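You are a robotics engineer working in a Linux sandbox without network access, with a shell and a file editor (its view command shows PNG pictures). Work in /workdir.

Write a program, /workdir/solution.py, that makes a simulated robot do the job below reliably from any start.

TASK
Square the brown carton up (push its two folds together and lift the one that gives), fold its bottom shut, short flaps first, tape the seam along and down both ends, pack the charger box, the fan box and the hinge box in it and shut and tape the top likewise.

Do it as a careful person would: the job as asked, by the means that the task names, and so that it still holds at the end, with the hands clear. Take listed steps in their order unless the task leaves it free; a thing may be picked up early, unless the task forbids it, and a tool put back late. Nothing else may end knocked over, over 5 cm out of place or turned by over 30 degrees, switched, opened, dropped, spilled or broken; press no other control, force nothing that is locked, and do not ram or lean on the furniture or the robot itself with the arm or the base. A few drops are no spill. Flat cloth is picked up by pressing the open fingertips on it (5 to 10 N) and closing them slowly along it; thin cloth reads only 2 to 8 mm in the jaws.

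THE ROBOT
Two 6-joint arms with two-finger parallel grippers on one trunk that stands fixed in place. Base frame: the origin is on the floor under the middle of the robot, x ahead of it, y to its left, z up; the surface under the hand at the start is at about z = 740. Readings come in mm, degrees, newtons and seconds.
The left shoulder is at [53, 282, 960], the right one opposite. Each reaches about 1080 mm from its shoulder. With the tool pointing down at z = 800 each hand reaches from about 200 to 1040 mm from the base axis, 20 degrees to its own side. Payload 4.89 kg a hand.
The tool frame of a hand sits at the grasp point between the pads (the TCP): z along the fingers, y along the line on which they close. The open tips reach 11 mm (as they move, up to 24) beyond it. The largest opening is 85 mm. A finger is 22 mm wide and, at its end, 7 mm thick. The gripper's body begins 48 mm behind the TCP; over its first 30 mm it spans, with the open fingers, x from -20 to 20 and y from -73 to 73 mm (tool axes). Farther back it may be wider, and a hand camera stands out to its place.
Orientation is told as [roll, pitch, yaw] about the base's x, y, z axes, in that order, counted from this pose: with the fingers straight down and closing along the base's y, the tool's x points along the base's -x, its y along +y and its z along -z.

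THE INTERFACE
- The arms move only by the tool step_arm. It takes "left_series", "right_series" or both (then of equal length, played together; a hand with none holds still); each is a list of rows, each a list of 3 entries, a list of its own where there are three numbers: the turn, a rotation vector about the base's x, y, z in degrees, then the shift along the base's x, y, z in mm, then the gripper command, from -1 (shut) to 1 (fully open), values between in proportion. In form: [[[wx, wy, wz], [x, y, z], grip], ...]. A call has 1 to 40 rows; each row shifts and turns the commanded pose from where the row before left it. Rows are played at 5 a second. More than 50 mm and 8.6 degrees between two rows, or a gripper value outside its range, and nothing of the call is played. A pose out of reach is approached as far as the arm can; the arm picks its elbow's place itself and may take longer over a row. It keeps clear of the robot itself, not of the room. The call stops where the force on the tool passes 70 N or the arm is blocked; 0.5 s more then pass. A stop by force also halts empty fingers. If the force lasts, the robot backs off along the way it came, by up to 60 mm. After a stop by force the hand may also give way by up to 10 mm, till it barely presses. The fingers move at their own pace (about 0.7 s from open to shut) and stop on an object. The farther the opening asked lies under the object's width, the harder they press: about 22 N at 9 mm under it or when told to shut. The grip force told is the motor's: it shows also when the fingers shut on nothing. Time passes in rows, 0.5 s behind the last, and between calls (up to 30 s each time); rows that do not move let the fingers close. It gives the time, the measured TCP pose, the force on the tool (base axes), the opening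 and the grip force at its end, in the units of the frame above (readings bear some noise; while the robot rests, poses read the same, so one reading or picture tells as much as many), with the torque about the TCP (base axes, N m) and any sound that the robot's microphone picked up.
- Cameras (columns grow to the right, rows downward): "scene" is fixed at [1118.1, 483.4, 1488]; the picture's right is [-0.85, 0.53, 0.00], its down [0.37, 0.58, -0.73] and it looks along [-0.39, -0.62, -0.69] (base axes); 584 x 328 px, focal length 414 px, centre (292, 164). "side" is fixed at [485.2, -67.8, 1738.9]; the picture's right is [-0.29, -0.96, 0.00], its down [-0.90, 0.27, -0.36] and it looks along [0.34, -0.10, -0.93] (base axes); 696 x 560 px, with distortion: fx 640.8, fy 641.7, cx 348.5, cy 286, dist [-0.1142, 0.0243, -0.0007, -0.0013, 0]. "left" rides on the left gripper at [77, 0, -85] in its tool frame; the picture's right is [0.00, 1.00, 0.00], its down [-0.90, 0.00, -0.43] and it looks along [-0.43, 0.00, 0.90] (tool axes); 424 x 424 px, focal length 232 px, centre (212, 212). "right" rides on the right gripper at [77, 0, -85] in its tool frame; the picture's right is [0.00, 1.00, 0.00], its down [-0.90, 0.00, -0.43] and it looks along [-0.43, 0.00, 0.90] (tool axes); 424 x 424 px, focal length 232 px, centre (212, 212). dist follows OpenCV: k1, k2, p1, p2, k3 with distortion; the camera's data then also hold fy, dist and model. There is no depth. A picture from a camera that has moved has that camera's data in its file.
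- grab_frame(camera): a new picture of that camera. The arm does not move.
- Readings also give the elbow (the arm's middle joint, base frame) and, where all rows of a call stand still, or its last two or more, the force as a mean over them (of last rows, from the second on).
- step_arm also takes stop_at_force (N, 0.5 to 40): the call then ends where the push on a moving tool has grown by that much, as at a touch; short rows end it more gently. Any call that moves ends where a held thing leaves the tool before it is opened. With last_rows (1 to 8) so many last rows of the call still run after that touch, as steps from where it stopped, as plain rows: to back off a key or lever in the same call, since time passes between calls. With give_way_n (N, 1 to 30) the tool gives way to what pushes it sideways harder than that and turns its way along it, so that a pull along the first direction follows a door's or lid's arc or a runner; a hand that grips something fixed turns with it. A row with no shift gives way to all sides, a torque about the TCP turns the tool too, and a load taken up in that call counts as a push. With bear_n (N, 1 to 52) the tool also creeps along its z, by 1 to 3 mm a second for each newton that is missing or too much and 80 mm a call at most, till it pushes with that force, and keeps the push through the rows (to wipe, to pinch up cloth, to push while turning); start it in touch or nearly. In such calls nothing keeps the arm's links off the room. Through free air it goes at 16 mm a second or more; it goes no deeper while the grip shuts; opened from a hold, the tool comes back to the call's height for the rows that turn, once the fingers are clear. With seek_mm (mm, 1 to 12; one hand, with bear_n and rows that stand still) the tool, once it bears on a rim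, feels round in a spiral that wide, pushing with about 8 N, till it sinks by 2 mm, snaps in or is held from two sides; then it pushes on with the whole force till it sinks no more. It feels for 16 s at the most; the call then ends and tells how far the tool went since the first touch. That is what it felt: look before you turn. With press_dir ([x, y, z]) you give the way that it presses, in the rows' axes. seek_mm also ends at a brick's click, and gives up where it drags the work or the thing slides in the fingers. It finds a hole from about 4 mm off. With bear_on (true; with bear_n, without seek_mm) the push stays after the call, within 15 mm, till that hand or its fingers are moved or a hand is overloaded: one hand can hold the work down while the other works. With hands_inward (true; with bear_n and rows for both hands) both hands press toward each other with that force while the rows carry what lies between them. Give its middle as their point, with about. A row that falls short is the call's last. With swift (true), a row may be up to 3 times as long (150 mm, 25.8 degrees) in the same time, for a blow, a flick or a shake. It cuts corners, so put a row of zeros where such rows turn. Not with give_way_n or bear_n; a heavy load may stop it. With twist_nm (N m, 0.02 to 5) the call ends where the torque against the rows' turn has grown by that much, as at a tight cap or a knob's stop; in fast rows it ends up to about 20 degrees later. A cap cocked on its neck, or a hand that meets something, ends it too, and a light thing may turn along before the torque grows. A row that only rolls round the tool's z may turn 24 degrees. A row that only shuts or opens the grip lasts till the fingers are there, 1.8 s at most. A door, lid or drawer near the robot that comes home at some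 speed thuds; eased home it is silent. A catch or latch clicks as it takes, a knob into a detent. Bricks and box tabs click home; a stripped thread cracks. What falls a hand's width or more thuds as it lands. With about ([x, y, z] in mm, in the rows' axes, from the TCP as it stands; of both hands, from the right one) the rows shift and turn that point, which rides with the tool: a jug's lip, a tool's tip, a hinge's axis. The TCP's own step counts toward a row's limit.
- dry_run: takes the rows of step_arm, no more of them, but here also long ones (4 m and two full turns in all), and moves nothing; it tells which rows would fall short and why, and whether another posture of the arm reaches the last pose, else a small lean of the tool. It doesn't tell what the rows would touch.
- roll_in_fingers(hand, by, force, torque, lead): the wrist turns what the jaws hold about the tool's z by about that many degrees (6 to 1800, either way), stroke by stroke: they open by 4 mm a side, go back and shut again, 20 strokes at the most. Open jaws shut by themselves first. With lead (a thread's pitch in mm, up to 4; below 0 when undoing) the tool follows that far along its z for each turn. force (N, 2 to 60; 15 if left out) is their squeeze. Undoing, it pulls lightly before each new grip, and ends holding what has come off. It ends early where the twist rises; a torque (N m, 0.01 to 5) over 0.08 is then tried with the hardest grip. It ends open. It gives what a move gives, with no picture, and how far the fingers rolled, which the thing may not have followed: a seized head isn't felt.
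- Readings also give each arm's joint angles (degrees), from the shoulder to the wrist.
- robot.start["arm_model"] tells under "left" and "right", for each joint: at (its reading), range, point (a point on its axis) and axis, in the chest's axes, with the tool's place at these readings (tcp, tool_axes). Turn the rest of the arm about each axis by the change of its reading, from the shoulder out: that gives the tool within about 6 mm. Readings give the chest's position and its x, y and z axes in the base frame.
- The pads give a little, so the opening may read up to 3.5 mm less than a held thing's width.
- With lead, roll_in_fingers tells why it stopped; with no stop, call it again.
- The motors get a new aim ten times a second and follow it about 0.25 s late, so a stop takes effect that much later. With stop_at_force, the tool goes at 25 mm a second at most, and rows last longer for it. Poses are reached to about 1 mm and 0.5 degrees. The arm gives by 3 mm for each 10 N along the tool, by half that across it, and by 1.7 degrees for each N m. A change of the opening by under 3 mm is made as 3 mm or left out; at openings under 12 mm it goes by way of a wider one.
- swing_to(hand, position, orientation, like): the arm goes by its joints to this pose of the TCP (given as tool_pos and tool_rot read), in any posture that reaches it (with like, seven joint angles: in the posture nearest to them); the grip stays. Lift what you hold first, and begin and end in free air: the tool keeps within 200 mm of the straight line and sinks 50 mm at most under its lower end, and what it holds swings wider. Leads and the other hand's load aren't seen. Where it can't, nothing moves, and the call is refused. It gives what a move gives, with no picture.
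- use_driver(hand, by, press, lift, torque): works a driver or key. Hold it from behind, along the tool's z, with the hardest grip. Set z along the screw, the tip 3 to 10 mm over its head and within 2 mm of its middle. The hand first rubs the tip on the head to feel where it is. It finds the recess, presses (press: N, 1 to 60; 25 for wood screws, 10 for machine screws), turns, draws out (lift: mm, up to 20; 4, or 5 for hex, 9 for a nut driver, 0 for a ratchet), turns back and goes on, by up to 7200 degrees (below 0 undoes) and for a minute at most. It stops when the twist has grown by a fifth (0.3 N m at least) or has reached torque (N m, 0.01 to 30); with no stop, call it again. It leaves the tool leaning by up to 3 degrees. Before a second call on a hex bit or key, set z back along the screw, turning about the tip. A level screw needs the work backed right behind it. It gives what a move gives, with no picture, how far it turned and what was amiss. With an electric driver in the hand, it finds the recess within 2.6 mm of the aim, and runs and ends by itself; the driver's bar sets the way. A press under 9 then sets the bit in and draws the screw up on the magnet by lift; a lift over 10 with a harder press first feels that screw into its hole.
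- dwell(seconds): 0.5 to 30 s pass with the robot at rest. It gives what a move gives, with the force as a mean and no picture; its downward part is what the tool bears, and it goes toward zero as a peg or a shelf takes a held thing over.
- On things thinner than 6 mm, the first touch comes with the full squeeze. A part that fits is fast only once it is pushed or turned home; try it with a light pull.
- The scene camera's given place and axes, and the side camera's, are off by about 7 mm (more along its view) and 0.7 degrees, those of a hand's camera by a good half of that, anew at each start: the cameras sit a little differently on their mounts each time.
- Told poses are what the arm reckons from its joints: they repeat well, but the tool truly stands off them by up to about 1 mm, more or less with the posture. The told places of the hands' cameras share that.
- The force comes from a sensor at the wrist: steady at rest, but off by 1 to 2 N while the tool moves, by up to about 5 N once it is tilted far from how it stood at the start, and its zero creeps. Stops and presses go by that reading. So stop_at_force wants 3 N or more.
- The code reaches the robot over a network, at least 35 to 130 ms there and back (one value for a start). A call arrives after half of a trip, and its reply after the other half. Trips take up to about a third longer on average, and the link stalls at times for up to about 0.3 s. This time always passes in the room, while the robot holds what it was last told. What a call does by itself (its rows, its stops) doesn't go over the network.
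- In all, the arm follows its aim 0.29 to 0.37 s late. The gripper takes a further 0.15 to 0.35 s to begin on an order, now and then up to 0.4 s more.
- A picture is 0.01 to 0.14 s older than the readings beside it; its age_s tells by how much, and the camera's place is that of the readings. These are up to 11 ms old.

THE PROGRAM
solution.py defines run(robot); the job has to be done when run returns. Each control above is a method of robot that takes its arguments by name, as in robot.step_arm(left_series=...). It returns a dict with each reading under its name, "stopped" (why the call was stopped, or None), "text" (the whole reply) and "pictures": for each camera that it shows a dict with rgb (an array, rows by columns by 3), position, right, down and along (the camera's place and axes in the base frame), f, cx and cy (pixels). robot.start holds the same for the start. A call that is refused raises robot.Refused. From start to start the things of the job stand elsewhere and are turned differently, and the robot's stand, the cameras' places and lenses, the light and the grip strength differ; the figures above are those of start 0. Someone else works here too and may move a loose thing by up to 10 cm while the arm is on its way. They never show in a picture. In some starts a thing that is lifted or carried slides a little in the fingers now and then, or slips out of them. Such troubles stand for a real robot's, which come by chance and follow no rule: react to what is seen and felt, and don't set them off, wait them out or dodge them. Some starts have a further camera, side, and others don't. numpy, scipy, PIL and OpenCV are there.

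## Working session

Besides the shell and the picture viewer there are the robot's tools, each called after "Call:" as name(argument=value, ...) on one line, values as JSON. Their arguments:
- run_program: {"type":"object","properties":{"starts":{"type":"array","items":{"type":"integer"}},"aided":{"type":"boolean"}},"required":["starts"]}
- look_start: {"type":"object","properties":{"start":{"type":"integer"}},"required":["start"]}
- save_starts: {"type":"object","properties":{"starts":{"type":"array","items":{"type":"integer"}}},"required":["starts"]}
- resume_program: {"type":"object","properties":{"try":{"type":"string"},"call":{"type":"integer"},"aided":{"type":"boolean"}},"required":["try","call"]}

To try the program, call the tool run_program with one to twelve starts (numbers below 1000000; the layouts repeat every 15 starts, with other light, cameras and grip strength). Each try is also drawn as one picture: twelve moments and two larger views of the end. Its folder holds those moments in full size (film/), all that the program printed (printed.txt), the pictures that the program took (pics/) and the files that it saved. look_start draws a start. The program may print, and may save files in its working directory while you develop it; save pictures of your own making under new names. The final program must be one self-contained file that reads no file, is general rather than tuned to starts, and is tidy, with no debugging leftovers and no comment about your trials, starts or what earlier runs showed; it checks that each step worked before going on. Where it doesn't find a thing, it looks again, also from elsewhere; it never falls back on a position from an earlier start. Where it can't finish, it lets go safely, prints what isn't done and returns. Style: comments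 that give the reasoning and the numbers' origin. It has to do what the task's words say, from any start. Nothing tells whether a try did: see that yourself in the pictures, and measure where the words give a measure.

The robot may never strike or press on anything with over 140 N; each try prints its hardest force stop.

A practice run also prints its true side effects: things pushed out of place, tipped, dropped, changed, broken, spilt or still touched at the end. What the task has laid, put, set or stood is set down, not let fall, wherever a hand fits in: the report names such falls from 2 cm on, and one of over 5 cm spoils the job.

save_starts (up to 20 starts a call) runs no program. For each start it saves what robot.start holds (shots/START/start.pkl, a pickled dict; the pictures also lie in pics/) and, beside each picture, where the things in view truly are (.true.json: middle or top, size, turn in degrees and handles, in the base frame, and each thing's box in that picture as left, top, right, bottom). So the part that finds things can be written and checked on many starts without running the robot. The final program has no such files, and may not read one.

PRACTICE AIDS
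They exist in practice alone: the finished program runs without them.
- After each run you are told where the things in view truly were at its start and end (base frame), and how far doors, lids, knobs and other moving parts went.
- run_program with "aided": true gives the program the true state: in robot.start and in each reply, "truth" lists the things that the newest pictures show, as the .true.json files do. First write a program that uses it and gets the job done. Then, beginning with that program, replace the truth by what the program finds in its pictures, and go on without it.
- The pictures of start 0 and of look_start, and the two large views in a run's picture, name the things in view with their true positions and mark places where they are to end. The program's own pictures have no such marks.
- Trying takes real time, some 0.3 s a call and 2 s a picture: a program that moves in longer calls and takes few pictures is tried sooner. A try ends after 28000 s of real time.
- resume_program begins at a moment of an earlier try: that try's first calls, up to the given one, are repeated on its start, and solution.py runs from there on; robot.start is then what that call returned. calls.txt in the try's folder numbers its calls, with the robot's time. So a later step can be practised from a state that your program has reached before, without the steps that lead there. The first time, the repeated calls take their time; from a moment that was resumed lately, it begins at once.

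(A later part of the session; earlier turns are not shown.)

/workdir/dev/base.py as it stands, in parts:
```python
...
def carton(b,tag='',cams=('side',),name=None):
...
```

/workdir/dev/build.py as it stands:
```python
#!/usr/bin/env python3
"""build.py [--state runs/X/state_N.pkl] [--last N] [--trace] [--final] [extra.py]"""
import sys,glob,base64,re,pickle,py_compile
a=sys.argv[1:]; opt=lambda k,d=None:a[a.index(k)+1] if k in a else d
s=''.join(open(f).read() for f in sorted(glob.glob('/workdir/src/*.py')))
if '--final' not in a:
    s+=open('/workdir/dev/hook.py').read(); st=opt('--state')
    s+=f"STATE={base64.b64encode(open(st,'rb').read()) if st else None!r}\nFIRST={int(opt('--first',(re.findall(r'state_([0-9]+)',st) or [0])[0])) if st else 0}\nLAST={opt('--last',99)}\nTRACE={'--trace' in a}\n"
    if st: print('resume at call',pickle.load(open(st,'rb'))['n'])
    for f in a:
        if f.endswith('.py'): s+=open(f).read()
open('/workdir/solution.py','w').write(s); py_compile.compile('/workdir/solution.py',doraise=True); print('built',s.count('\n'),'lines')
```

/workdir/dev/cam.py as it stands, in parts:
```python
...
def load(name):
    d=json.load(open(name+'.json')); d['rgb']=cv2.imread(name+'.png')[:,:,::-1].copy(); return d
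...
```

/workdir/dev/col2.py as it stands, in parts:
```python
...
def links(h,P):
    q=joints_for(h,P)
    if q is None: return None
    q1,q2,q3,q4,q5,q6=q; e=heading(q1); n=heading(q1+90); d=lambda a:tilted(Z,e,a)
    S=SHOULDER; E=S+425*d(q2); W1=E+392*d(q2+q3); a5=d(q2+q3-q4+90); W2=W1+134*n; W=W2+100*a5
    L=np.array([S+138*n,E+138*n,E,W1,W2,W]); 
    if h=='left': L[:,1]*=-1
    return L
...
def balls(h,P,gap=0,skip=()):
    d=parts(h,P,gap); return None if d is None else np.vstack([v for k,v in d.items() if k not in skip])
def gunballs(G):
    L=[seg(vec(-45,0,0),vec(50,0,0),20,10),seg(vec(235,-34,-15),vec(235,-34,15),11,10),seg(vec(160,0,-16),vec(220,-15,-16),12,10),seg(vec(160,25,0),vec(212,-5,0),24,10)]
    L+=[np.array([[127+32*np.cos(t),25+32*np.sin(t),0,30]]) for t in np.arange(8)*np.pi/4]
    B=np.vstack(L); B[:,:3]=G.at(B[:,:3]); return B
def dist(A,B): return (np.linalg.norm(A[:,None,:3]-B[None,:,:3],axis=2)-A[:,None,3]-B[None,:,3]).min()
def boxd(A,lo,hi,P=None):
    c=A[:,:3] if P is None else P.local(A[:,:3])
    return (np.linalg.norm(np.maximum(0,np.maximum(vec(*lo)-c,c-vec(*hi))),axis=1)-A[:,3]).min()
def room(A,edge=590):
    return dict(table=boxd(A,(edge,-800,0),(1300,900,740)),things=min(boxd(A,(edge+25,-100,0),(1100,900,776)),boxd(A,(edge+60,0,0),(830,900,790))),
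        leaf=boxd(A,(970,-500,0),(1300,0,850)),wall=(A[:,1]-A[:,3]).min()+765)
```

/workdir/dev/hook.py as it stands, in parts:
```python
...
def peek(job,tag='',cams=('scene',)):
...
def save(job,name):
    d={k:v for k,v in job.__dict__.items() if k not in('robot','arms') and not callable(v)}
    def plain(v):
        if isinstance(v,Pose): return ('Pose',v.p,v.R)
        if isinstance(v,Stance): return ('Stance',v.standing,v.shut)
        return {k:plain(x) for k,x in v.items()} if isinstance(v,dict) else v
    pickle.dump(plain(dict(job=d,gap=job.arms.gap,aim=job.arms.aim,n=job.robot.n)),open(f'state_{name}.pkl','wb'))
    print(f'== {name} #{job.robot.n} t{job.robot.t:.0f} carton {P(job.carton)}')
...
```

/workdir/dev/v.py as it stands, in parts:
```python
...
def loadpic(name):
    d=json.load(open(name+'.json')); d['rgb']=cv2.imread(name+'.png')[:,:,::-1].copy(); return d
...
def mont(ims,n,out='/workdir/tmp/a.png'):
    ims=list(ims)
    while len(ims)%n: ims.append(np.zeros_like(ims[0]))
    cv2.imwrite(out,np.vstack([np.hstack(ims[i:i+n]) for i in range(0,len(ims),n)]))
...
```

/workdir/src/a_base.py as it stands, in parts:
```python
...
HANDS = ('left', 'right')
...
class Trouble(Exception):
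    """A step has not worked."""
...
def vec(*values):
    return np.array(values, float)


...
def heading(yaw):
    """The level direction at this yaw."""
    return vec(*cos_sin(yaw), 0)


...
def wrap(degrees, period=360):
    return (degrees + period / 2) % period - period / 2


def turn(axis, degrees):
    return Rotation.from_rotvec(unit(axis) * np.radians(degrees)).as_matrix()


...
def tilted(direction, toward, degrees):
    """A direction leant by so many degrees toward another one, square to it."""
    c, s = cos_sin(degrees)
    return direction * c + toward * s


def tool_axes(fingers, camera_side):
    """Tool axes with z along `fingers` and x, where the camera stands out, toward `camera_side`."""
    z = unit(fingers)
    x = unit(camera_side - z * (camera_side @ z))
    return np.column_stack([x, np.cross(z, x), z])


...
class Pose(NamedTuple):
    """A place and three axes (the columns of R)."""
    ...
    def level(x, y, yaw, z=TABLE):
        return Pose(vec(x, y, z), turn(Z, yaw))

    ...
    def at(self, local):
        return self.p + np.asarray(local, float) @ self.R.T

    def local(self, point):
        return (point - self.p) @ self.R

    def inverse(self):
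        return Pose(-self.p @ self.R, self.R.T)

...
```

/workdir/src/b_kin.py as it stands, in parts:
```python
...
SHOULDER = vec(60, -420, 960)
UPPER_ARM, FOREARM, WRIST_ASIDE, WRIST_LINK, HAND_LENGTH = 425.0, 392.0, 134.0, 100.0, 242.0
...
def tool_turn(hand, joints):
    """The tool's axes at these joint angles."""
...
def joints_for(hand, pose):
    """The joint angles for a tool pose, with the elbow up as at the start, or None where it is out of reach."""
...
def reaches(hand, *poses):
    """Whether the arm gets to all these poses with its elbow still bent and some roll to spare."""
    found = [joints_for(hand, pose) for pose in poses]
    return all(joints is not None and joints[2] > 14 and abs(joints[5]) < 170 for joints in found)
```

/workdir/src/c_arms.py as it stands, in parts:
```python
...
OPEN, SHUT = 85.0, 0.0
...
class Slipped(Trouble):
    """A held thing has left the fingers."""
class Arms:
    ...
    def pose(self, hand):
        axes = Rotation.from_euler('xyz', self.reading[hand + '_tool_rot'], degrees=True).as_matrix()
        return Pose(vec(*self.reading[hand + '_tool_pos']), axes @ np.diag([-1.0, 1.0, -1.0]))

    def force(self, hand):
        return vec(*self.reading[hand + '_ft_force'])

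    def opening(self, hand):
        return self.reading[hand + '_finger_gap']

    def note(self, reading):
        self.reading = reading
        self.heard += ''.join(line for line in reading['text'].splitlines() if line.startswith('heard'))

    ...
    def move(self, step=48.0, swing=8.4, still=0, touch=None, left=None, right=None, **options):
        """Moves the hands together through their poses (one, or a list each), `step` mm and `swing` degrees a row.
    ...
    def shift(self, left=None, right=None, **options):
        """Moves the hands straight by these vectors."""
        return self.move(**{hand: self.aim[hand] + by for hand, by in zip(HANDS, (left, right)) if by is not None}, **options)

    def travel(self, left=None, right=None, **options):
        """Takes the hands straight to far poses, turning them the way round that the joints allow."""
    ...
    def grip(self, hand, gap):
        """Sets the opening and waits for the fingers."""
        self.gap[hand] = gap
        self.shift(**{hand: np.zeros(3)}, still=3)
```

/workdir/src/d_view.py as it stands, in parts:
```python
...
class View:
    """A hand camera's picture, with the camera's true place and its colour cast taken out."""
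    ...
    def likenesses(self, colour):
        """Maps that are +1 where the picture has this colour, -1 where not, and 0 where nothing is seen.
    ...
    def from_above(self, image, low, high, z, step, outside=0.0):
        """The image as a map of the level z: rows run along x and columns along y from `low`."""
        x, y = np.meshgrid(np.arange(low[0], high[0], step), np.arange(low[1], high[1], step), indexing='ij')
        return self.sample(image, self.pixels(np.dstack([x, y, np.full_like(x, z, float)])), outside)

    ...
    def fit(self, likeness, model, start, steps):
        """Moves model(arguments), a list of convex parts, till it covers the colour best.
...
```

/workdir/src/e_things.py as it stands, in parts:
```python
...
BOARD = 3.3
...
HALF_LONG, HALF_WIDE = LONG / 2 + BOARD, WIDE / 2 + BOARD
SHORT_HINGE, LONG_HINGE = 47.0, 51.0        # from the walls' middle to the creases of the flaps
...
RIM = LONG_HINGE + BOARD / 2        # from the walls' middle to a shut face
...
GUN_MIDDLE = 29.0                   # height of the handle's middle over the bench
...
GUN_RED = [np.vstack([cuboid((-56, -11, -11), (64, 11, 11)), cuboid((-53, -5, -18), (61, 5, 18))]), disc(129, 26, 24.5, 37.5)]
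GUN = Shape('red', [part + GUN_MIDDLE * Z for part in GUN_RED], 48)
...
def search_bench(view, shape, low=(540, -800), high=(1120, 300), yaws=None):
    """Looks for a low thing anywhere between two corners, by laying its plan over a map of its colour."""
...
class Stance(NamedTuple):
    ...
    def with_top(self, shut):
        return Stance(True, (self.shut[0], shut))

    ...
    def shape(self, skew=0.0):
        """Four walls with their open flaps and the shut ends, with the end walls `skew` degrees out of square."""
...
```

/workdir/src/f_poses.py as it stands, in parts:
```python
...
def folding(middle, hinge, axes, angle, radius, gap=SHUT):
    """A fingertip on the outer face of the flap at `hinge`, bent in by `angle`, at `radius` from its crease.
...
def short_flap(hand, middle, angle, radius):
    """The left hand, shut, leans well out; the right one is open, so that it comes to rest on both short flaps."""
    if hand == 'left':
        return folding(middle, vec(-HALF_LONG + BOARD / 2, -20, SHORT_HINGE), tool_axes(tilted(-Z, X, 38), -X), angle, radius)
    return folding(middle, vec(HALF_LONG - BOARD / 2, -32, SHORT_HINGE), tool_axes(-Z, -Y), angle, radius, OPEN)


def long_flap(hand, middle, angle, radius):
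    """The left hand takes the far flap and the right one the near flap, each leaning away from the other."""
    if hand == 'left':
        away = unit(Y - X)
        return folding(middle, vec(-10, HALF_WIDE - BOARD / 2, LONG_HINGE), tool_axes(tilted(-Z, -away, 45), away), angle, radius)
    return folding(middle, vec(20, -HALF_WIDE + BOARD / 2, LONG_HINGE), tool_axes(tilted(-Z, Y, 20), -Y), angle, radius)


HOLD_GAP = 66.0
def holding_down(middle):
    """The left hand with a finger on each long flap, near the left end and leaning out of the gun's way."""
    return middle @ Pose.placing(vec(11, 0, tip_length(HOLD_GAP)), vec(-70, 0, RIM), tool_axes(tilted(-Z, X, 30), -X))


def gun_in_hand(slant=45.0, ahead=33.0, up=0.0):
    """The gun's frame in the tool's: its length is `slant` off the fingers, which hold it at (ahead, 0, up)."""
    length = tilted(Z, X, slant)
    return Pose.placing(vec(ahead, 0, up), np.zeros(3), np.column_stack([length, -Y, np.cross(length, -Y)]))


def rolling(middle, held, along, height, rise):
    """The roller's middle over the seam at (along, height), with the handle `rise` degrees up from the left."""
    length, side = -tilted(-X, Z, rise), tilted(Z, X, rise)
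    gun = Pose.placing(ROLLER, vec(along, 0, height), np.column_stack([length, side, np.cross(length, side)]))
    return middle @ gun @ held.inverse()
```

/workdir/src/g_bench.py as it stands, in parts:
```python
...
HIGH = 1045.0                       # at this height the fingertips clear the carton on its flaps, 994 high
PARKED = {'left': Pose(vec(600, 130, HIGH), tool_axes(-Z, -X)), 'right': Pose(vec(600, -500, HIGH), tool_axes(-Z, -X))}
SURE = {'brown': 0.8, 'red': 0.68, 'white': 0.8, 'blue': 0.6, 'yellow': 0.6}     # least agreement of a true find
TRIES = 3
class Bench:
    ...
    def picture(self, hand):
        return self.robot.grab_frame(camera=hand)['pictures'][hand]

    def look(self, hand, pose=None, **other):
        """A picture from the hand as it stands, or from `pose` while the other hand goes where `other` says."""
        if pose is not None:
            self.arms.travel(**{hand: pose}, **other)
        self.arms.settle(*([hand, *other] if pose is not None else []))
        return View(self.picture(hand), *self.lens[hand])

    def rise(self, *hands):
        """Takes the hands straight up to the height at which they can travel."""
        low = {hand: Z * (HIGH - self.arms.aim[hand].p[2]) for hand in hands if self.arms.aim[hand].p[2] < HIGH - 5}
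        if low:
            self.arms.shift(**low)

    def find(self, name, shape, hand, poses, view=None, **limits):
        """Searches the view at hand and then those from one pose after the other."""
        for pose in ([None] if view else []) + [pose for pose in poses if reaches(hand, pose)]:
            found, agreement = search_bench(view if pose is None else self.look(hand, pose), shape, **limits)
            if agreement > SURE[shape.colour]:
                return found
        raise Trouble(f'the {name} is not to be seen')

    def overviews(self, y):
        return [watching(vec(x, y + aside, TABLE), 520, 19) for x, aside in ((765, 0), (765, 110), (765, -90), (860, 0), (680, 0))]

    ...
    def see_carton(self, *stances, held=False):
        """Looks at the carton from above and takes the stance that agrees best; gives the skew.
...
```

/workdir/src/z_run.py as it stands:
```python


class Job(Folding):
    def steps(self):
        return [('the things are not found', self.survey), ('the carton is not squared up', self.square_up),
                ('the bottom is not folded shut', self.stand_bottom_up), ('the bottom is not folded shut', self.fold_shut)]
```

```bash
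cd /workdir
python3 - <<'E'
s=open('src/f_poses.py').read()
s=s.replace('''def long_flap(hand''','''def tucking(hand, middle, angle):
    """A shut hand on its short flap.  It straightens up as it goes in, to stay off the crease."""
    outward = -X if hand == 'left' else X
    axes = tool_axes(tilted(-Z, -outward, np.interp(angle, (90, 150), (22, 4))), outward)
    return folding(middle, outward * (HALF_LONG - BOARD / 2) + SHORT_HINGE * Z, axes, angle, np.interp(angle, (0, 90), (60, 52)))


def long_flap(hand''')
s=s.replace("vec(-10, HALF_WIDE - BOARD / 2, LONG_HINGE)","vec(0, HALF_WIDE - BOARD / 2, LONG_HINGE)").replace("vec(20, -HALF_WIDE + BOARD / 2, LONG_HINGE)","vec(0, -HALF_WIDE + BOARD / 2, LONG_HINGE)")
open('src/f_poses.py','w').write(s)
E
cat > tmp/t.py <<'E'
exec(open('dev/v.py').read()); exec(open('dev/col2.py').read())
for x,y,g in((715,-230,-42),(785,-280,-38),(785,-220,-46),(715,-280,-46),(715,-220,-38)):
    M=Pose.level(x,y,g,867); out=[]
    for a in(-20,45,90,120,150,170):
        L,R=tucking('left',M,a),tucking('right',M,a)
        out.append('X' if not(reaches('left',L) and reaches('right',R)) else round(dist(balls('left',L),balls('right',R))))
    for a in(-20,45,95):
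        L,R=long_flap('left',M,a,56),long_flap('right',M,a,56)
        out.append('X' if not(reaches('left',L) and reaches('right',R)) else round(dist(balls('left',L),balls('right',R))))
    print(x,y,g,out)
E
python3 tmp/t.py
```

```text
715 -230 -42 [171, 127, 94, 58, 37, 59, 199, 66, 24]
785 -280 -38 ['X', 127, 94, 58, 'X', 45, 199, 66, 24]
785 -220 -46 ['X', 127, 94, 58, 45, 68, 199, 66, 24]
715 -280 -46 [169, 127, 94, 58, 36, 58, 199, 66, 24]
715 -220 -38 [152, 127, 94, 58, 31, 54, 199, 66, 24]
```

```bash
cd /workdir && cat > tmp/t.py <<'E'
exec(open('dev/v.py').read()); exec(open('dev/col2.py').read())
for x in(745,760,770,785):
  for y in(-220,-250,-280):
    o=[]
    for g in(-38,-42,-46,-50):
      M=Pose.level(x,y,g,867); bad=[]
      for a,up in((-20,50),(-20,0),(45,0),(90,0),(120,0),(150,0),(170,0)):
        for h in HANDS:
            if not reaches(h,tucking(h,M,a)+up*Z): bad.append(f'{h[0]}{a}{"^" if up else ""}')
      o.append(','.join(bad) or '-')
    print(x,y,o)
E
python3 tmp/t.py
```

```text
745 -220 ['r-20^,r-20', 'r-20^,r-20', 'r-20^', '-']
745 -250 ['r-20^,r-20', 'r-20^,r-20', 'r-20^', '-']
745 -280 ['r-20^,r-20', 'r-20^,r-20', 'r-20^', '-']
760 -220 ['r-20^,r-20', 'r-20^,r-20', 'r-20^,r-20', 'r-20^']
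760 -250 ['r-20^,r-20', 'r-20^,r-20', 'r-20^,r-20', 'r-20^']
760 -280 ['r-20^,r-20', 'r-20^,r-20', 'r-20^,r-20', 'r-20^']
770 -220 ['r-20^,r-20', 'r-20^,r-20', 'r-20^,r-20', 'r-20^']
770 -250 ['r-20^,r-20', 'r-20^,r-20', 'r-20^,r-20', 'r-20^,r-20']
770 -280 ['r-20^,r-20,l150', 'r-20^,r-20,l150', 'r-20^,r-20,l150', 'r-20^,r-20,l150']
785 -220 ['r-20^,r-20,r45', 'r-20^,r-20', 'r-20^,r-20', 'r-20^,r-20']
785 -250 ['r-20^,r-20', 'r-20^,r-20', 'r-20^,r-20', 'r-20^,r-20']
785 -280 ['r-20^,r-20,l150', 'r-20^,r-20,l150', 'r-20^,r-20,l150', 'r-20^,r-20,l150']
```

```bash
cd /workdir && python3 - <<'E'
s=open('src/f_poses.py').read()
s=s.replace('''It straightens up as it goes in, to stay off the crease."""''','''Half way it leans out, off the other hand; deep in it stands upright, off the crease."""''')
s=s.replace("np.interp(angle, (90, 150), (22, 4))","np.interp(angle, (0, 70, 110, 150), (0, 18, 18, 4))")
open('src/f_poses.py','w').write(s)
E
cat > tmp/t.py <<'E'
exec(open('dev/v.py').read()); exec(open('dev/col2.py').read())
M=Pose.level(715,-230,-42,867)
print([round(dist(balls('left',tucking('left',M,a)),balls('right',tucking('right',M,a)))) for a in range(0,171,15)])
for x in(745,760,770,785):
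  for y in(-220,-250,-280):
    o=[]
    for g in(-38,-42,-46,-50):
      M=Pose.level(x,y,g,867); bad=[]
      for a,up in((-20,50),(-20,0),(45,0),(70,0),(120,0),(150,0),(170,0)):
        for h in HANDS:
            if not reaches(h,tucking(h,M,a)+up*Z): bad.append(f'{h[0]}{a}{"^" if up else ""}')
      o.append(','.join(bad) or '-')
    print(x,y,o)
E
python3 tmp/t.py
```

```text
[84, 88, 91, 82, 78, 78, 76, 76, 65, 52, 37, 53]
745 -220 ['-', '-', '-', '-']
745 -250 ['-', '-', '-', '-']
745 -280 ['-', '-', '-', '-']
760 -220 ['-', '-', '-', '-']
760 -250 ['-', '-', '-', '-']
760 -280 ['-', '-', '-', '-']
770 -220 ['-', '-', '-', '-']
770 -250 ['-', '-', '-', '-']
770 -280 ['l150', 'l150', 'l150', 'l150']
785 -220 ['-', '-', '-', '-']
785 -250 ['-', '-', '-', '-']
785 -280 ['l-20^,l150', 'l-20^,l150', 'l-20^,l150', 'l-20^,l150']
```

```bash
cd /workdir && cat > src/j_fold.py <<'E'


class Folding(Turning):
    """Shuts the upper end of the standing carton.  A flap takes about 4 N, and springs half way back."""

    def come_beside(self, poses):
        """Brings hands from above to these poses, beside upright flaps."""
        arms = self.arms
        arms.shift(**{hand: Z * max(0, pose.p[2] + 50 - arms.aim[hand].p[2]) for hand, pose in poses.items()})
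        arms.travel(**{hand: pose + 50 * Z for hand, pose in poses.items()})
        arms.move(**poses)

    def tuck_short_flaps(self):
        """In the empty tube they can be bent right in, and then stay level by themselves."""
        arms, middle = self.arms, self.middle()

        def tuck(angles, **options):
            return arms.move(**{hand: [tucking(hand, middle, angle) for angle in angles] for hand in HANDS}, **options)

        arms.gap = dict.fromkeys(HANDS, SHUT)
        self.come_beside({hand: tucking(hand, middle, -18) for hand in HANDS})
        tuck(range(0, 141, 10), step=10)
        tuck(range(145, 176, 5), step=3, touch=6)
        arms.note(self.robot.dwell(seconds=5))
        tuck(range(140, 59, -20), step=20)

    def hold_short_flaps(self):
        """Folds both at once, so that the pushes cancel; the right hand's two fingers end on one flap each."""
        arms, middle = self.arms, self.middle()
        arms.gap = {'left': SHUT, 'right': OPEN}
        self.come_beside({hand: short_flap(hand, middle, -15, 62) for hand in HANDS})
        # The left flap leads, and its finger slides toward the crease to make room.
        course = ((0, 63, 0), (22, 63, 20), (45, 63, 40), (70, 50, 50), (90, 35, 60), (92, 35, 78), (92, 35, 97))
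        arms.move(left=[short_flap('left', middle, angle, radius) for angle, radius, _ in course],
                  right=[short_flap('right', middle, angle, 65) for _, _, angle in course], step=8)

    def bend_long_flaps(self, hands, angles, **options):
        return self.arms.move(**{hand: [long_flap(hand, self.middle(), angle, 58) for angle in angles] for hand in hands}, **options)

    def fold_long_flaps(self, *hands):
        self.arms.shift(**{hand: 90 * Z for hand in hands})
        self.arms.gap.update(dict.fromkeys(hands, SHUT))
        self.come_beside({hand: long_flap(hand, self.middle(), -22, 62) for hand in hands})
        if self.bend_long_flaps(hands, range(-10, 51, 10), step=5, touch=14):
            raise Trouble('a long flap jams')
        self.bend_long_flaps(hands, (60, 70, 80, 92), step=8)

    def hold_down(self):
        """The left hand comes down on both long flaps and keeps pressing, whatever the right one does."""
        arms, hold = self.arms, holding_down(self.middle())
        self.bend_long_flaps(HANDS, (75, 60, 45), step=15)
        arms.shift(left=50 * Z, right=Z * (HIGH - arms.aim['right'].p[2]))
        arms.gap['left'] = HOLD_GAP
        arms.travel(left=hold + 75 * Z, right=PARKED['right'])
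        arms.move(left=hold + 3 * Z, step=8)
        arms.move(left=hold - 2 * Z, still=8, bear_n=15, press_dir=[0, 0, -1], bear_on=True)
        self.see_carton(self.stance.with_top(True), held=True)

    def fold_bottom(self):
        self.tuck_short_flaps()
        self.fold_long_flaps(*HANDS)
        self.hold_down()

    def fold_top(self):
        self.hold_short_flaps()
        for hand in HANDS:
            self.fold_long_flaps(hand)
        self.hold_down()
E
sed -i 's/self.fold_shut)/self.fold_bottom)/' src/z_run.py
cat >> dev/hook.py <<'E'
def watch(*names,cams=('scene',),before=False):
    for n in names:
        def mk(f,n=n):
            def g(job,*a,**k):
                if before: peek(job,'pre '+n,cams)
                o=f(job,*a,**k); peek(job,n,cams); return o
            return g
        setattr(Job,n,mk(getattr(Job,n)))
E
cat > tmp/x.py <<'E'
watch('tuck_short_flaps','fold_long_flaps','hold_down')
E
python3 dev/build.py --state runs/035_start3/state_3.pkl --trace tmp/x.py
```

```text
resume at call 58
built 1124 lines
```

Call:
resume_program(try="035_start3", call=58, aided=true)

```text
start 3: the program ran to its end; ended at 185 s after 24 calls; force stops 0; side effects: carton back bottom is still touched; carton front bottom is still touched; picture: runs/038_start3/film.png
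truly, at the start (base frame, mm): brown carton middle [808.0, -178.0, 742.0], turned -115.0 degrees; charger box middle [686.0, 28.0, 758.0], turned -158.0 degrees; brown carton inside top [767.0, -159.0, 818.0], turned -115.0 degrees; fan box middle [855.0, 14.0, 752.0], turned -34.0 degrees; hinge box middle [1001.0, 53.0, 753.0], turned 27.0 degrees; brown carton back bottom flap middle [665.0, -277.0, 751.0], turned to 0.0 degrees (shut 90.0, open 0.0); brown carton back wall middle [745.0, -314.0, 751.0], turned to 178.0 degrees (shut 90.0, open 0.0); brown carton back top flap middle [826.0, -351.0, 751.0], turned to 0.0 degrees (shut 90.0, open 0.0); brown carton front bottom flap middle [727.0, -141.0, 742.0], turned to 0.0 degrees (shut 90.0, open 0.0); brown carton left bottom flap middle [745.0, -110.0, 748.0], turned to 0.0 degrees (shut 90.0, open 0.0); brown carton left wall middle [822.0, -146.0, 748.0], turned to 2.0 degrees (shut 90.0, open 0.0); green plug middle [836.0, 160.0, 746.0], turned 1.0 degrees; brown carton front top flap middle [889.0, -215.0, 742.0], turned to 0.0 degrees (shut 90.0, open 0.0); white plug middle [866.0, 184.0, 746.0], turned 1.0 degrees; brown carton left top flap middle [900.0, -181.0, 748.0], turned to 0.0 degrees (shut 90.0, open 0.0)
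truly, at the end (base frame, mm): brown carton middle [673.0, -284.0, 866.0], turned -40.0 degrees; charger box middle [686.0, 28.0, 758.0], turned -158.0 degrees; brown carton inside top [722.0, -226.0, 911.0], turned -40.0 degrees; fan box middle [855.0, 14.0, 752.0], turned -34.0 degrees; hinge box middle [1001.0, 53.0, 753.0], turned 27.0 degrees; brown carton left bottom flap middle [666.0, -181.0, 905.0], turned to 102.4 degrees (shut 90.0, open 0.0); brown carton front bottom flap middle [697.0, -255.0, 917.0], turned to 90.6 degrees (shut 90.0, open 0.0); brown carton left wall middle [639.0, -156.0, 866.0], turned to 87.4 degrees (shut 90.0, open 0.0); brown carton back bottom flap middle [752.0, -200.0, 917.0], turned to 90.6 degrees (shut 90.0, open 0.0); brown carton back wall middle [776.0, -171.0, 866.0], turned to 92.6 degrees (shut 90.0, open 0.0); brown carton right bottom flap middle [782.0, -274.0, 906.0], turned to 101.5 degrees (shut 90.0, open 0.0); brown carton left top flap middle [639.0, -156.0, 782.0], turned to -0.0 degrees (shut 90.0, open 0.0); brown carton front top flap middle [673.0, -284.0, 778.0], turned to 0.5 degrees (shut 90.0, open 0.0); brown carton back top flap middle [776.0, -171.0, 778.0], turned to 0.5 degrees (shut 90.0, open 0.0); brown carton right wall middle [810.0, -299.0, 866.0], turned to 87.4 degrees (shut 90.0, open 0.0); brown carton right top flap middle [810.0, -300.0, 782.0], turned to -0.0 degrees (shut 90.0, open 0.0)
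truly, parts that move: brown carton back bottom flap turns from 90 (shut) to 0 (open) degrees: 0 at the start, 0 to 90.6 on the way, 90.6 at the end; brown carton back wall turns from 90 (shut) to 0 (open) degrees: 178 at the start, 89.8 to 178 on the way, 92.6 at the end; brown carton back top flap turns from 90 (shut) to 0 (open) degrees: 0 at the start, -0.7 to 0.5 on the way, 0.5 at the end; brown carton front bottom flap turns from 90 (shut) to 0 (open) degrees: 0 at the start, 0 to 90.6 on the way, 90.6 at the end; brown carton left bottom flap turns from 90 (shut) to 0 (open) degrees: 0 at the start, 0 to 170.7 on the way, 102.4 at the end; brown carton left wall turns from 90 (shut) to 0 (open) degrees: 2 at the start, 2 to 90.2 on the way, 87.4 at the end; brown carton front top flap turns from 90 (shut) to 0 (open) degrees: 0 at the start, 0 to 1.5 on the way, 0.5 at the end; brown carton left top flap turns from 90 (shut) to 0 (open) degrees: 0 at the start, 0 to 0 on the way, -0 at the end
   #59 t134 l[ 602.3  127.9 1044.8] F[-0.9 -0.9 -0.8] g0 r[ 726.1 -230.6 1119. ] F[-0.3 -0.8  0.7] g0 
   #60 t139 l[ 614.7 -139.  1040.8] F[-0.2 -0.4  0. ] g0 r[ 827.  -327.3 1041.2] F[-0.2 -0.9  0.7] g0 
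   #61 t141 l[ 615.  -138.9  991. ] F[-0.3  0.1 -0.3] g0 r[ 827.1 -327.1  991. ] F[ 0.4 -0.8  1. ] g0 
   #62 t146 l[ 667.4 -184.5  906.8] F[ 1.2 -1.9  4.2] g0 r[ 775.4 -281.6  905.1] F[-1.5  0.6  2.3] g0 
   #63 t149 l[ 652.8 -172.   890.6] F[ 1.4 -1.6  0.7] g0 r[ 790.3 -294.8  887. ] F[-2.4  1.2  0.3] g0 T
   #65 t157 l[ 665.8 -183.4  966. ] F[-0.9 -0.7  0.6] g0 r[ 775.  -281.1  969. ] F[ 0.2 -0.3 -0.6] g0 
  <tuck_short_flaps> #66 t157 c[667.0, -288.0, 866.0] yaw-43.0 tilt90 kbf=0 ktf=0 kw=91 fbf=0 ftf=0 lbf=102 ltf=-0 lw=89 rbf=102 rtf=-0 rw=89 
   #67 t158 l[ 665.9 -183.8 1055.6] F[-0.8 -0.3  0.2] g0 r[ 775.1 -281.1 1059. ] F[ 0.2 -0.9 -0.9] g0 
   #68 t159 l[ 665.7 -183.8 1055.5] F[-0.7 -0.4  0.3] g0 r[ 775.  -281.1 1058.9] F[ 0.1 -0.4 -0.6] g0 
   #69 t162 l[ 794.8 -130.5 1034.5] F[-0.8 -1.1  0.7] g0 r[ 641.4 -322.3 1043.6] F[ 0.6 -0.5 -0.9] g0 
   #70 t164 l[ 794.9 -130.6  984.7] F[ 0.3 -0.6  1. ] g0 r[ 640.8 -323.3  993.4] F[ 0.7 -1.7  0.1] g0 
   #71 t168 l[ 746.5 -184.4  977.2] F[5.1 4.7 3.4] g0 r[ 690.4 -267.8  982.6] F[-2.6 -6.4  1.7] g0 
   #72 t171 l[ 732.8 -200.   943.7] F[1.5 1.5 5.5] g0 r[ 702.9 -253.1  948. ] F[-1.6 -2.1  7. ] g0 
  <fold_long_flaps> #73 t171 c[672.0, -285.0, 866.0] yaw-40.0 tilt90 kbf=90 ktf=-1 kw=93 fbf=85 ftf=2 lbf=102 ltf=-0 lw=87 rbf=102 rtf=-0 rw=87 
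   #74 t173 l[ 746.5 -184.6  977.7] F[-0.7 -1.2  0.9] g0 r[ 689.1 -269.2  986.5] F[ 0.2 -1.1 -0.4] g0 
   #75 t174 l[ 746.5 -184.7 1027.6] F[ 0.2 -0.7  0.9] g0 r[ 689.2 -269.  1045.3] F[ 0.7 -1.1 -1.7] g0 
   #76 t176 l[ 669.3 -185.7 1013.4] F[-0.8 -1.1  0.5] g66 r[ 601.  -500.4 1045.5] F[0.4 0.6 0.7] g0 
   #77 t179 l[ 669.4 -185.9  947.2] F[ 0.2 -3.2 10.5] g67 
   #78 t181 l[ 669.6 -186.2  938.1] F[ 0.7 -3.  12. ] g68 
   #79 t184 r[ 723.2 -231.2 1133. ] F[-0.7 -1.   0. ] g0 
   #81 fit_carton Stance(standing=True, shut=(False, True)) (721,-225,-40.3) skew0.0 q0.95 true [ 724.5 -227.5  866. ] yaw -40.0 k92.6
  <hold_down> #82 t185 c[673.0, -284.0, 866.0] yaw-40.0 tilt90 kbf=91 ktf=0 kw=93 fbf=91 ftf=0 lbf=102 ltf=-0 lw=87 rbf=102 rtf=-0 rw=87 
== 4 #82 t185 carton (721,-225,-40.3)
```

```bash
cd /workdir; cat dev/lay.py; ls shots | tr '\n' ' '; python3 dev/lay.py 2>&1 | head -20
```

```text
import json,glob,numpy as np,cv2
ims=[]
for n in range(15):
    T={}
    for f in glob.glob(f'shots/{n}/pics/*.true.json'):
        d=json.load(open(f))
        for t in (d if isinstance(d,list) else d.get('things',d)): T[t['name']]=t
    k=0.33; im=np.full((int(650*k),int(1150*k),3),255,np.uint8)
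    P=lambda x,y:(int((400-y)*k),int((1200-x)*k))
    def rect(c,yaw,a0,a1,b0,b1,col):
        u=np.array([np.cos(np.radians(yaw)),np.sin(np.radians(yaw))]); w=np.array([-u[1],u[0]]); c=np.array(c[:2])
        cv2.polylines(im,[np.array([P(*(c+u*a+w*b)) for a,b in((a0,b0),(a1,b0),(a1,b1),(a0,b1))])],True,col,1)
    for x in(600,800,1000): cv2.line(im,P(x,400),P(x,-750),(220,220,220))
    for y in(200,0,-200,-400,-600): cv2.line(im,P(550,y),P(1200,y),(220,220,220))
    for nm,t in T.items():
        if nm=='brown carton': rect(t['centre'],t['yaw'],-110,260,-126,126,(0,80,160))
        elif 'size' in t and 'centre' in t:
            s=t['size']; rect(t['centre'],t['yaw'],-s[0]/2,s[0]/2,-s[1]/2,s[1]/2,(255,0,0) if nm.endswith('box') and nm.split()[0] in('fan','hinge','charger') else (0,0,255) if 'gun' in nm else (90,90,90))
    cv2.putText(im,str(n),(3,15),0,.5,(0,0,0)); cv2.rectangle(im,(0,0),(im.shape[1]-1,im.shape[0]-1),(0,0,0)); ims.append(im)
    if n==0: print([ (k,t.get('centre'),t.get('size')) for k,t in T.items() if 'carton' not in k])
cv2.imwrite('tmp/a.png',np.vstack([np.hstack(ims[i:i+3]) for i in range(0,15,3)]))
0 1 10 11 12 13 14 2 3 4 5 6 7 8 9 [('charger box', [682.0, 46.0, 758.0], [100.0, 55.0, 36.0]), ('fan box', [1026.0, 4.0, 752.0], [80.0, 56.0, 24.0]), ('hinge box', [956.0, 53.0, 753.0], [85.0, 42.0, 26.0]), ('green plug', [836.0, 160.0, 746.0], [12.0, 12.0, 52.0]), ('white plug', [866.0, 184.0, 746.0], [12.0, 12.0, 52.0]), ('red plug', [894.0, 152.0, 747.0], [14.0, 14.0, 68.0]), ('yellow plug', [926.0, 184.0, 746.0], [12.0, 12.0, 52.0])]
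```

```bash
cd /workdir && cat > tmp/t.py <<'E'
exec(open('dev/v.py').read()); exec(open('dev/col2.py').read())
for n in range(15):
    T={}
    for f in glob.glob(f'shots/{n}/pics/*.true.json'):
        d=json.load(open(f))
        for t in (d if isinstance(d,list) else d.get('things',d)): T[t['name']]=t
    g=T.get('red tape gun'); s=f'{n:2d} '
    for k in('charger box','fan box','hinge box'):
        t=T.get(k); s+=f"{k[0]}({t['centre'][0]:.0f},{t['centre'][1]:.0f},{t['yaw']:.0f}) " if t else k[0]+'? '
    if g:
        G=Pose.level(*g['handles'][0][:2],g['yaw'],769); s+=f" gun({G.p[0]:.0f},{G.p[1]:.0f},{g['yaw']:.0f})"
        for psi in(47,):
            P=G@gun_in_hand(psi,35,3).inverse()
            for Q in(P,P-70*P.R[:,2]+50*Z):
                L=links('right',Q); s+=f" W1{L[3].round()} E{L[2][1]:.0f}" if L is not None else ' X'
    print(s)
E
python3 tmp/t.py
```

```text
 0 c(682,46,109) f(1026,4,82) h(956,53,-87) 
 1 c(675,-76,147) f(847,-52,57) h(996,-64,143) 
 2 c(680,5,-7) f(820,25,0) h(942,69,162) 
 3 c(686,28,-158) f(855,14,-34) h(1001,53,27) 
 4 c(725,-16,10) f(852,29,67) h(1011,12,-82) 
 5 c(740,2,54) f(870,20,148) h(1015,-59,2) 
 6 c(820,-4,86) f(685,-36,35) h(938,-6,77)  gun(699,-608,7) W1[ 424. -684.  893.] E-599 W1[ 372. -679.  996.] E-550
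 7 c(704,26,37) f(889,37,124) h(1009,36,-74) 
 8 c(729,41,-157) f(862,31,8) h(1016,48,-34)  gun(789,-668,25) W1[ 516. -773.  910.] E-626 W1[ 469. -781. 1015.] E-597
 9 c(689,61,-96) f(776,18,-93) h(957,44,134) 
10 c(712,-14,-91) f(803,-52,168) h(951,-35,127) 
11 c(682,26,126) f(853,1,25) h(982,36,-48) 
12 c(663,12,98) f(776,17,101) h(955,66,-172) 
13 c(690,-13,-101) f(831,-30,29) h(999,-40,173) 
14 c(711,-48,-74) f(869,-68,-28) h(961,25,176) 
```

```bash
cd /workdir && cat > tmp/t.py <<'E'
exec(open('dev/v.py').read()); exec(open('dev/col2.py').read())
ims=[]; G={}
for n in range(15):
    pic=loadpic(f'shots/{n}/pics/000_scene'); v=View(pic)
    g,q=search_bench(v,GUN,low=(600,-800),high=(1000,-500),yaws=range(-30,50,10))
    P=(g+29*Z)@gun_in_hand(47,35,3).inverse(); L=links('right',P); L2=links('right',P-70*P.R[:,2]+50*Z)
    G[n]=(*g.p[:2],g.yaw)
    print(n,g.p[:2].round(),round(g.yaw),round(q,2),'W1',L[3].round(),L2[3].round())
    im=np.dstack([v.from_above(pic['rgb'][...,c].astype(np.float32),(500,-950),(1100,-500),740,2.0) for c in (2,1,0)])
    im=(255*(im/255.).clip(0,1)**0.7).astype(np.uint8).copy()
    for y in(-900,-850,-800,-750,-700): cv2.line(im,((y+950)//2,0),((y+950)//2,12 if y%100 else 24),(0,255,0))
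    cv2.circle(im,(int((L[3][1]+950)/2),20),22,(255,0,0)); cv2.putText(im,str(n),(190,20),0,.6,(0,0,255),2); ims.append(im)
mont(ims,5); pickle.dump(G,open('tmp/guns.pkl','wb'))
E
python3 tmp/t.py
```

```text
0 [ 726. -580.] 4 0.84 W1 [ 459. -662.  888.] [ 406. -656.  991.]
1 [ 713. -715.] 7 0.85 W1 [ 430. -770.  898.] [ 379. -764. 1002.]
2 [ 720. -593.] 6 0.89 W1 [ 449. -674.  890.] [ 397. -669.  993.]
3 [ 746. -645.] 13 0.87 W1 [ 471. -730.  898.] [ 420. -730. 1002.]
4 [ 760. -588.] 4 0.88 W1 [ 495. -673.  888.] [ 442. -670.  991.]
5 [ 771. -653.] 5 0.9 W1 [ 498. -728.  891.] [ 446. -724.  994.]
6 [ 711. -605.] 6 0.81 W1 [ 438. -682.  891.] [ 386. -677.  995.]
7 [ 775. -619.] 17 0.78 W1 [ 504. -720.  898.] [ 453. -723. 1003.]
8 [ 793. -644.] 28 0.79 W1 [ 525. -760.  912.] [ 478. -771. 1018.]
9 [ 759. -592.] 5 0.89 W1 [ 492. -678.  889.] [ 440. -675.  992.]
10 [ 836. -638.] -11 0.89 W1 [ 579. -697.  883.] [ 530. -685.  984.]
11 [ 729. -627.] -9 0.87 W1 [ 465. -678.  884.] [ 415. -665.  986.]
12 [ 747. -589.] 2 0.88 W1 [ 481. -669.  887.] [ 429. -664.  990.]
13 [ 758. -619.] 22 0.96 W1 [ 486. -724.  904.] [ 437. -730. 1009.]
14 [ 722. -640.] 1 0.93 W1 [ 448. -703.  889.] [ 396. -695.  992.]
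```

View /workdir/tmp/a.png

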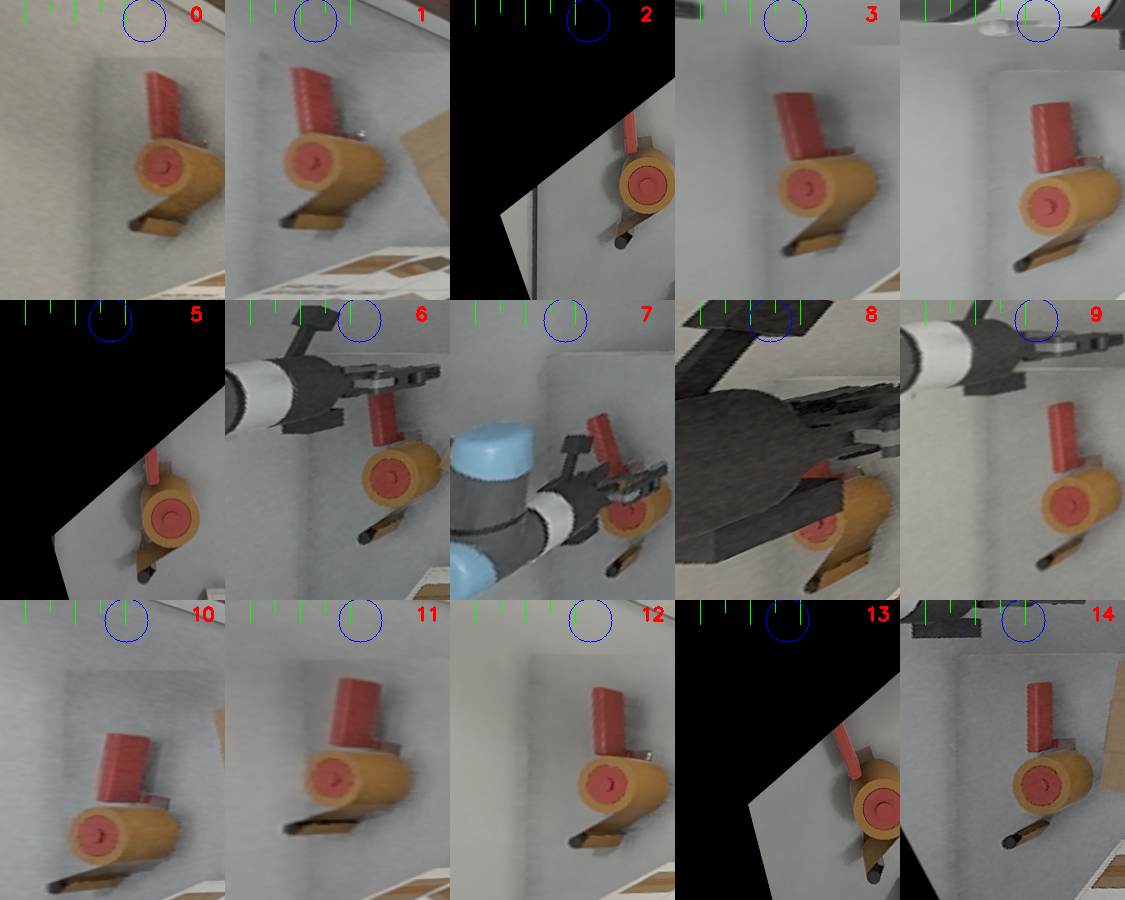

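```bash
cd /workdir && cat >> src/b_kin.py <<'E'


def forearm_end(pose):
    """Where the right forearm ends: it is the part of that arm that stands out farthest to the right."""
    swing, lift, elbow = joints_for('right', pose)[:3]
    return SHOULDER + UPPER_ARM * tilted(Z, heading(swing), lift) + FOREARM * tilted(Z, heading(swing), lift + elbow)
E
cat > tmp/t.py <<'E'
exec(open('dev/v.py').read()); exec(open('dev/col2.py').read())
H=gun_in_hand(); G=pickle.load(open('tmp/guns.pkl','rb'))
def path(A,B,n=10):
    a,b=joints_for('right',A),joints_for('right',B)
    if a is None or b is None: return [None]
    return [Pose(p,tool_turn('right',q)) for p,q in zip(np.linspace(A.p,B.p,n),np.linspace(a,b,n))]
def ev(Ps,M):
    Lb=balls('left',holding_down(M),66); o={}
    for P in Ps:
        if P is None or not reaches('right',P): return 'X'
        B=np.vstack([balls('right',P,22),gunballs(P@H)]); d=dict(arm=dist(Lb,B),cart=boxd(B,(-114,-77,-127),(114,77,53),M),wall=(B[:,1]-B[:,3]).min()+765,leaf=boxd(B,(985,-500,0),(1300,0,1010)))
        for k,v in d.items(): o[k]=min(o.get(k,999),round(v))
    return o
for M in(Pose.level(715,-220,-38,867),Pose.level(770,-270,-46,867)):
  for st in((640,-460,1150),(680,-460,1150),(680,-420,1170),(620,-430,1170)):
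    st=vec(*st); A=Pose(st,(Pose.level(0,0,0)@gun_in_hand(47,35,3).inverse()).R)
    S=[Pose(st,rolling(M,H,0,0,f).R) for f in(17,50,85,105)]; F=rolling(M,H,150,RIM+40,105)
    print(st,ev(path(A,S[0]),M),ev(S,M),ev(path(S[-1],F),M))
print([joints_for('right',p) for p in [A]+S])
E
python3 tmp/t.py
```

```text
[ 640. -460. 1150.] {'arm': 123, 'cart': 66, 'wall': 114, 'leaf': 175} {'arm': 170, 'cart': 135, 'wall': 30, 'leaf': 196} {'arm': 138, 'cart': 30, 'wall': 30, 'leaf': 38}
[ 680. -460. 1150.] {'arm': 147, 'cart': 53, 'wall': 107, 'leaf': 146} {'arm': 166, 'cart': 110, 'wall': 24, 'leaf': 159} {'arm': 146, 'cart': 30, 'wall': 24, 'leaf': 38}
[ 680. -420. 1170.] {'arm': 122, 'cart': 55, 'wall': 137, 'leaf': 156} {'arm': 128, 'cart': 87, 'wall': 54, 'leaf': 156} {'arm': 123, 'cart': 34, 'wall': 54, 'leaf': 38}
[ 620. -430. 1170.] {'arm': 90, 'cart': 75, 'wall': 139, 'leaf': 203} {'arm': 141, 'cart': 129, 'wall': 56, 'leaf': 213} {'arm': 120, 'cart': 34, 'wall': 56, 'leaf': 38}
[ 640. -460. 1150.] {'arm': 70, 'cart': 60, 'wall': 137, 'leaf': 175} {'arm': 142, 'cart': 125, 'wall': 44, 'leaf': 217} {'arm': 115, 'cart': 30, 'wall': 24, 'leaf': 12}
[ 680. -460. 1150.] {'arm': 87, 'cart': 44, 'wall': 131, 'leaf': 146} {'arm': 130, 'cart': 97, 'wall': 37, 'leaf': 181} {'arm': 116, 'cart': 30, 'wall': 24, 'leaf': 12}
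[ 680. -420. 1170.] {'arm': 60, 'cart': 52, 'wall': 163, 'leaf': 162} {'arm': 89, 'cart': 79, 'wall': 66, 'leaf': 174} {'arm': 88, 'cart': 34, 'wall': 24, 'leaf': 12}
[ 620. -430. 1170.] {'arm': 41, 'cart': 73, 'wall': 161, 'leaf': 203} {'arm': 123, 'cart': 124, 'wall': 69, 'leaf': 232} {'arm': 97, 'cart': 33, 'wall': 24, 'leaf': 12}
[array([-21.3, -11.4, 115.5, 145. ,  75.7, 164.1]), array([-26.5,  -2.8, 134.7, 208.6,  63.9, -83.7]), array([-29.5, -12. , 124.6, 162.3,  56.7, -74.9]), array([-33.1,  -8. , 108.3, 117.5,  47.5, -72.5]), array([-34.7,  -1.8,  98.2,  93. ,  43.2, -73.9])]
```

```bash
cd /workdir && python3 - <<'E'
s=open('src/j_fold.py').read()
s=s.replace("tuck(range(145, 176, 5), step=3, touch=6)","tuck((150, 160), step=4, touch=6)")
open('src/j_fold.py','w').write(s)
s=open('src/g_bench.py').read()
s=s.replace('''    def overviews(self, y):''','''    def close_in(self, name, shape, pose, hover):
        """Takes the right hand to hover(pose) and looks, again and again till the thing is where it was expected."""
        for _ in range(TRIES + 1):
            view = self.look('right', hover(pose))
            expected, pose = pose, self.find(name, shape, 'right', self.overviews(pose.p[1]), view)
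            if np.linalg.norm(pose.p - expected.p) < 12 and abs(wrap(pose.yaw - expected.yaw, shape.period)) < 8:
                return Pose.level(*pose.p[:2], expected.yaw + wrap(pose.yaw - expected.yaw, shape.period))
        raise Trouble(f'the {name} does not keep its place')

    def overviews(self, y):''')
open('src/g_bench.py','w').write(s)
s=open('src/f_poses.py').read()
s=s.replace('''def rolling(''','''def on_handle(gun):
    """The right hand on the gun that lies on the bench.

    Where the forearm would come near the room's wall, or the wrist's roll to its end, the hand is
    turned a little off the handle; the jaws bring the gun round as they shut.
    """
    poses = [Pose(gun.at((35, 0, GUN_MIDDLE + 3)), turn(Z, gun.yaw + off) @ gun_in_hand(47).R.T)
             for off in (0, -5, 5, -10, 10, -15, 15, -20, 20)]
    poses = [pose for pose in poses if reaches('right', pose, backed_off(pose))]
    if not poses:
        raise Trouble('the tape gun is out of reach')
    return max(poses, key=lambda pose: min(-725, forearm_end(pose)[1]))


def backed_off(pose):
    return pose + (50 * Z - 70 * pose.R[:, 2])


def rolling(''')
open('src/f_poses.py','w').write(s)
E
cat > src/k_tape.py <<'E'


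STAGE = vec(650, -425, 1165)        # here the hand can swing the gun right round


class Taping(Folding):
    """Works the tape gun with the right hand while the left one holds the flaps down."""

    def see_gun_in_hand(self):
        """The gun hangs on the pads and sinks till its handle meets the palm, so its pose is taken from a picture."""
        view = self.look('right')

        def model(k):
            return [(view.tool @ gun_in_hand(*k)).at(part) for part in GUN_RED]

        found, agreement = view.fit(view.likenesses('red')[0], model, (44, 33, 0), (2, 3, 2))
        print('   in hand', found, agreement)
        if agreement < SURE['red'] or not 16 < self.arms.opening('right') < 27:
            raise Slipped('the tape gun is not in the hand')
        return gun_in_hand(*found)

    def take_gun(self):
        arms = self.arms
        arms.gap['right'] = 65
        self.rise('right')
        self.gun = self.close_in('tape gun', GUN, self.gun, lambda gun: backed_off(on_handle(gun)))
        grasp = on_handle(self.gun)
        arms.move(right=[grasp - 70 * grasp.R[:, 2], grasp], step=15)
        arms.grip('right', SHUT)
        arms.move(right=grasp + 60 * Z, step=10)
        arms.move(right=[grasp + 200 * Z, Pose(STAGE, grasp.R)], step=30)
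E
cat > src/z_run.py <<'E'


class Job(Taping):
    def steps(self):
        return [('the things are not found', self.survey), ('the carton is not squared up', self.square_up),
                ('the bottom is not folded shut', self.stand_bottom_up), ('the bottom is not folded shut', self.fold_bottom)]
E
cat > tmp/x.py <<'E'
def guntruth(job,tag):
    T=peek(job,tag,('scene','side','left','right')); t=T.get('red tape gun'); a=job.arms.pose('right')
    print('  gun',t and (a.local(vec(*t['handles'][0])),a.local(vec(*t['centre'])),t),job.arms.opening('right'),job.arms.reading['right_grasp_force'])
    pickle.dump((job.robot.pic,job.lens['right'],t),open(f'gun_{tag}.pkl','wb'))
def experiment(job):
    job.take_gun(); H=job.see_gun_in_hand(); guntruth(job,'a')
    for f in (17,50,85,105):
        job.arms.travel(right=Pose(STAGE,rolling(job.middle(),H,0,0,f).R)); job.see_gun_in_hand(); print(f,job.arms.force('right')@job.middle().R)
        if f in(17,105): guntruth(job,str(f))
    save(job,'g')
E
python3 dev/build.py --state runs/038_start3/state_4.pkl --trace tmp/x.py
```

```text
resume at call 82
built 1197 lines
```

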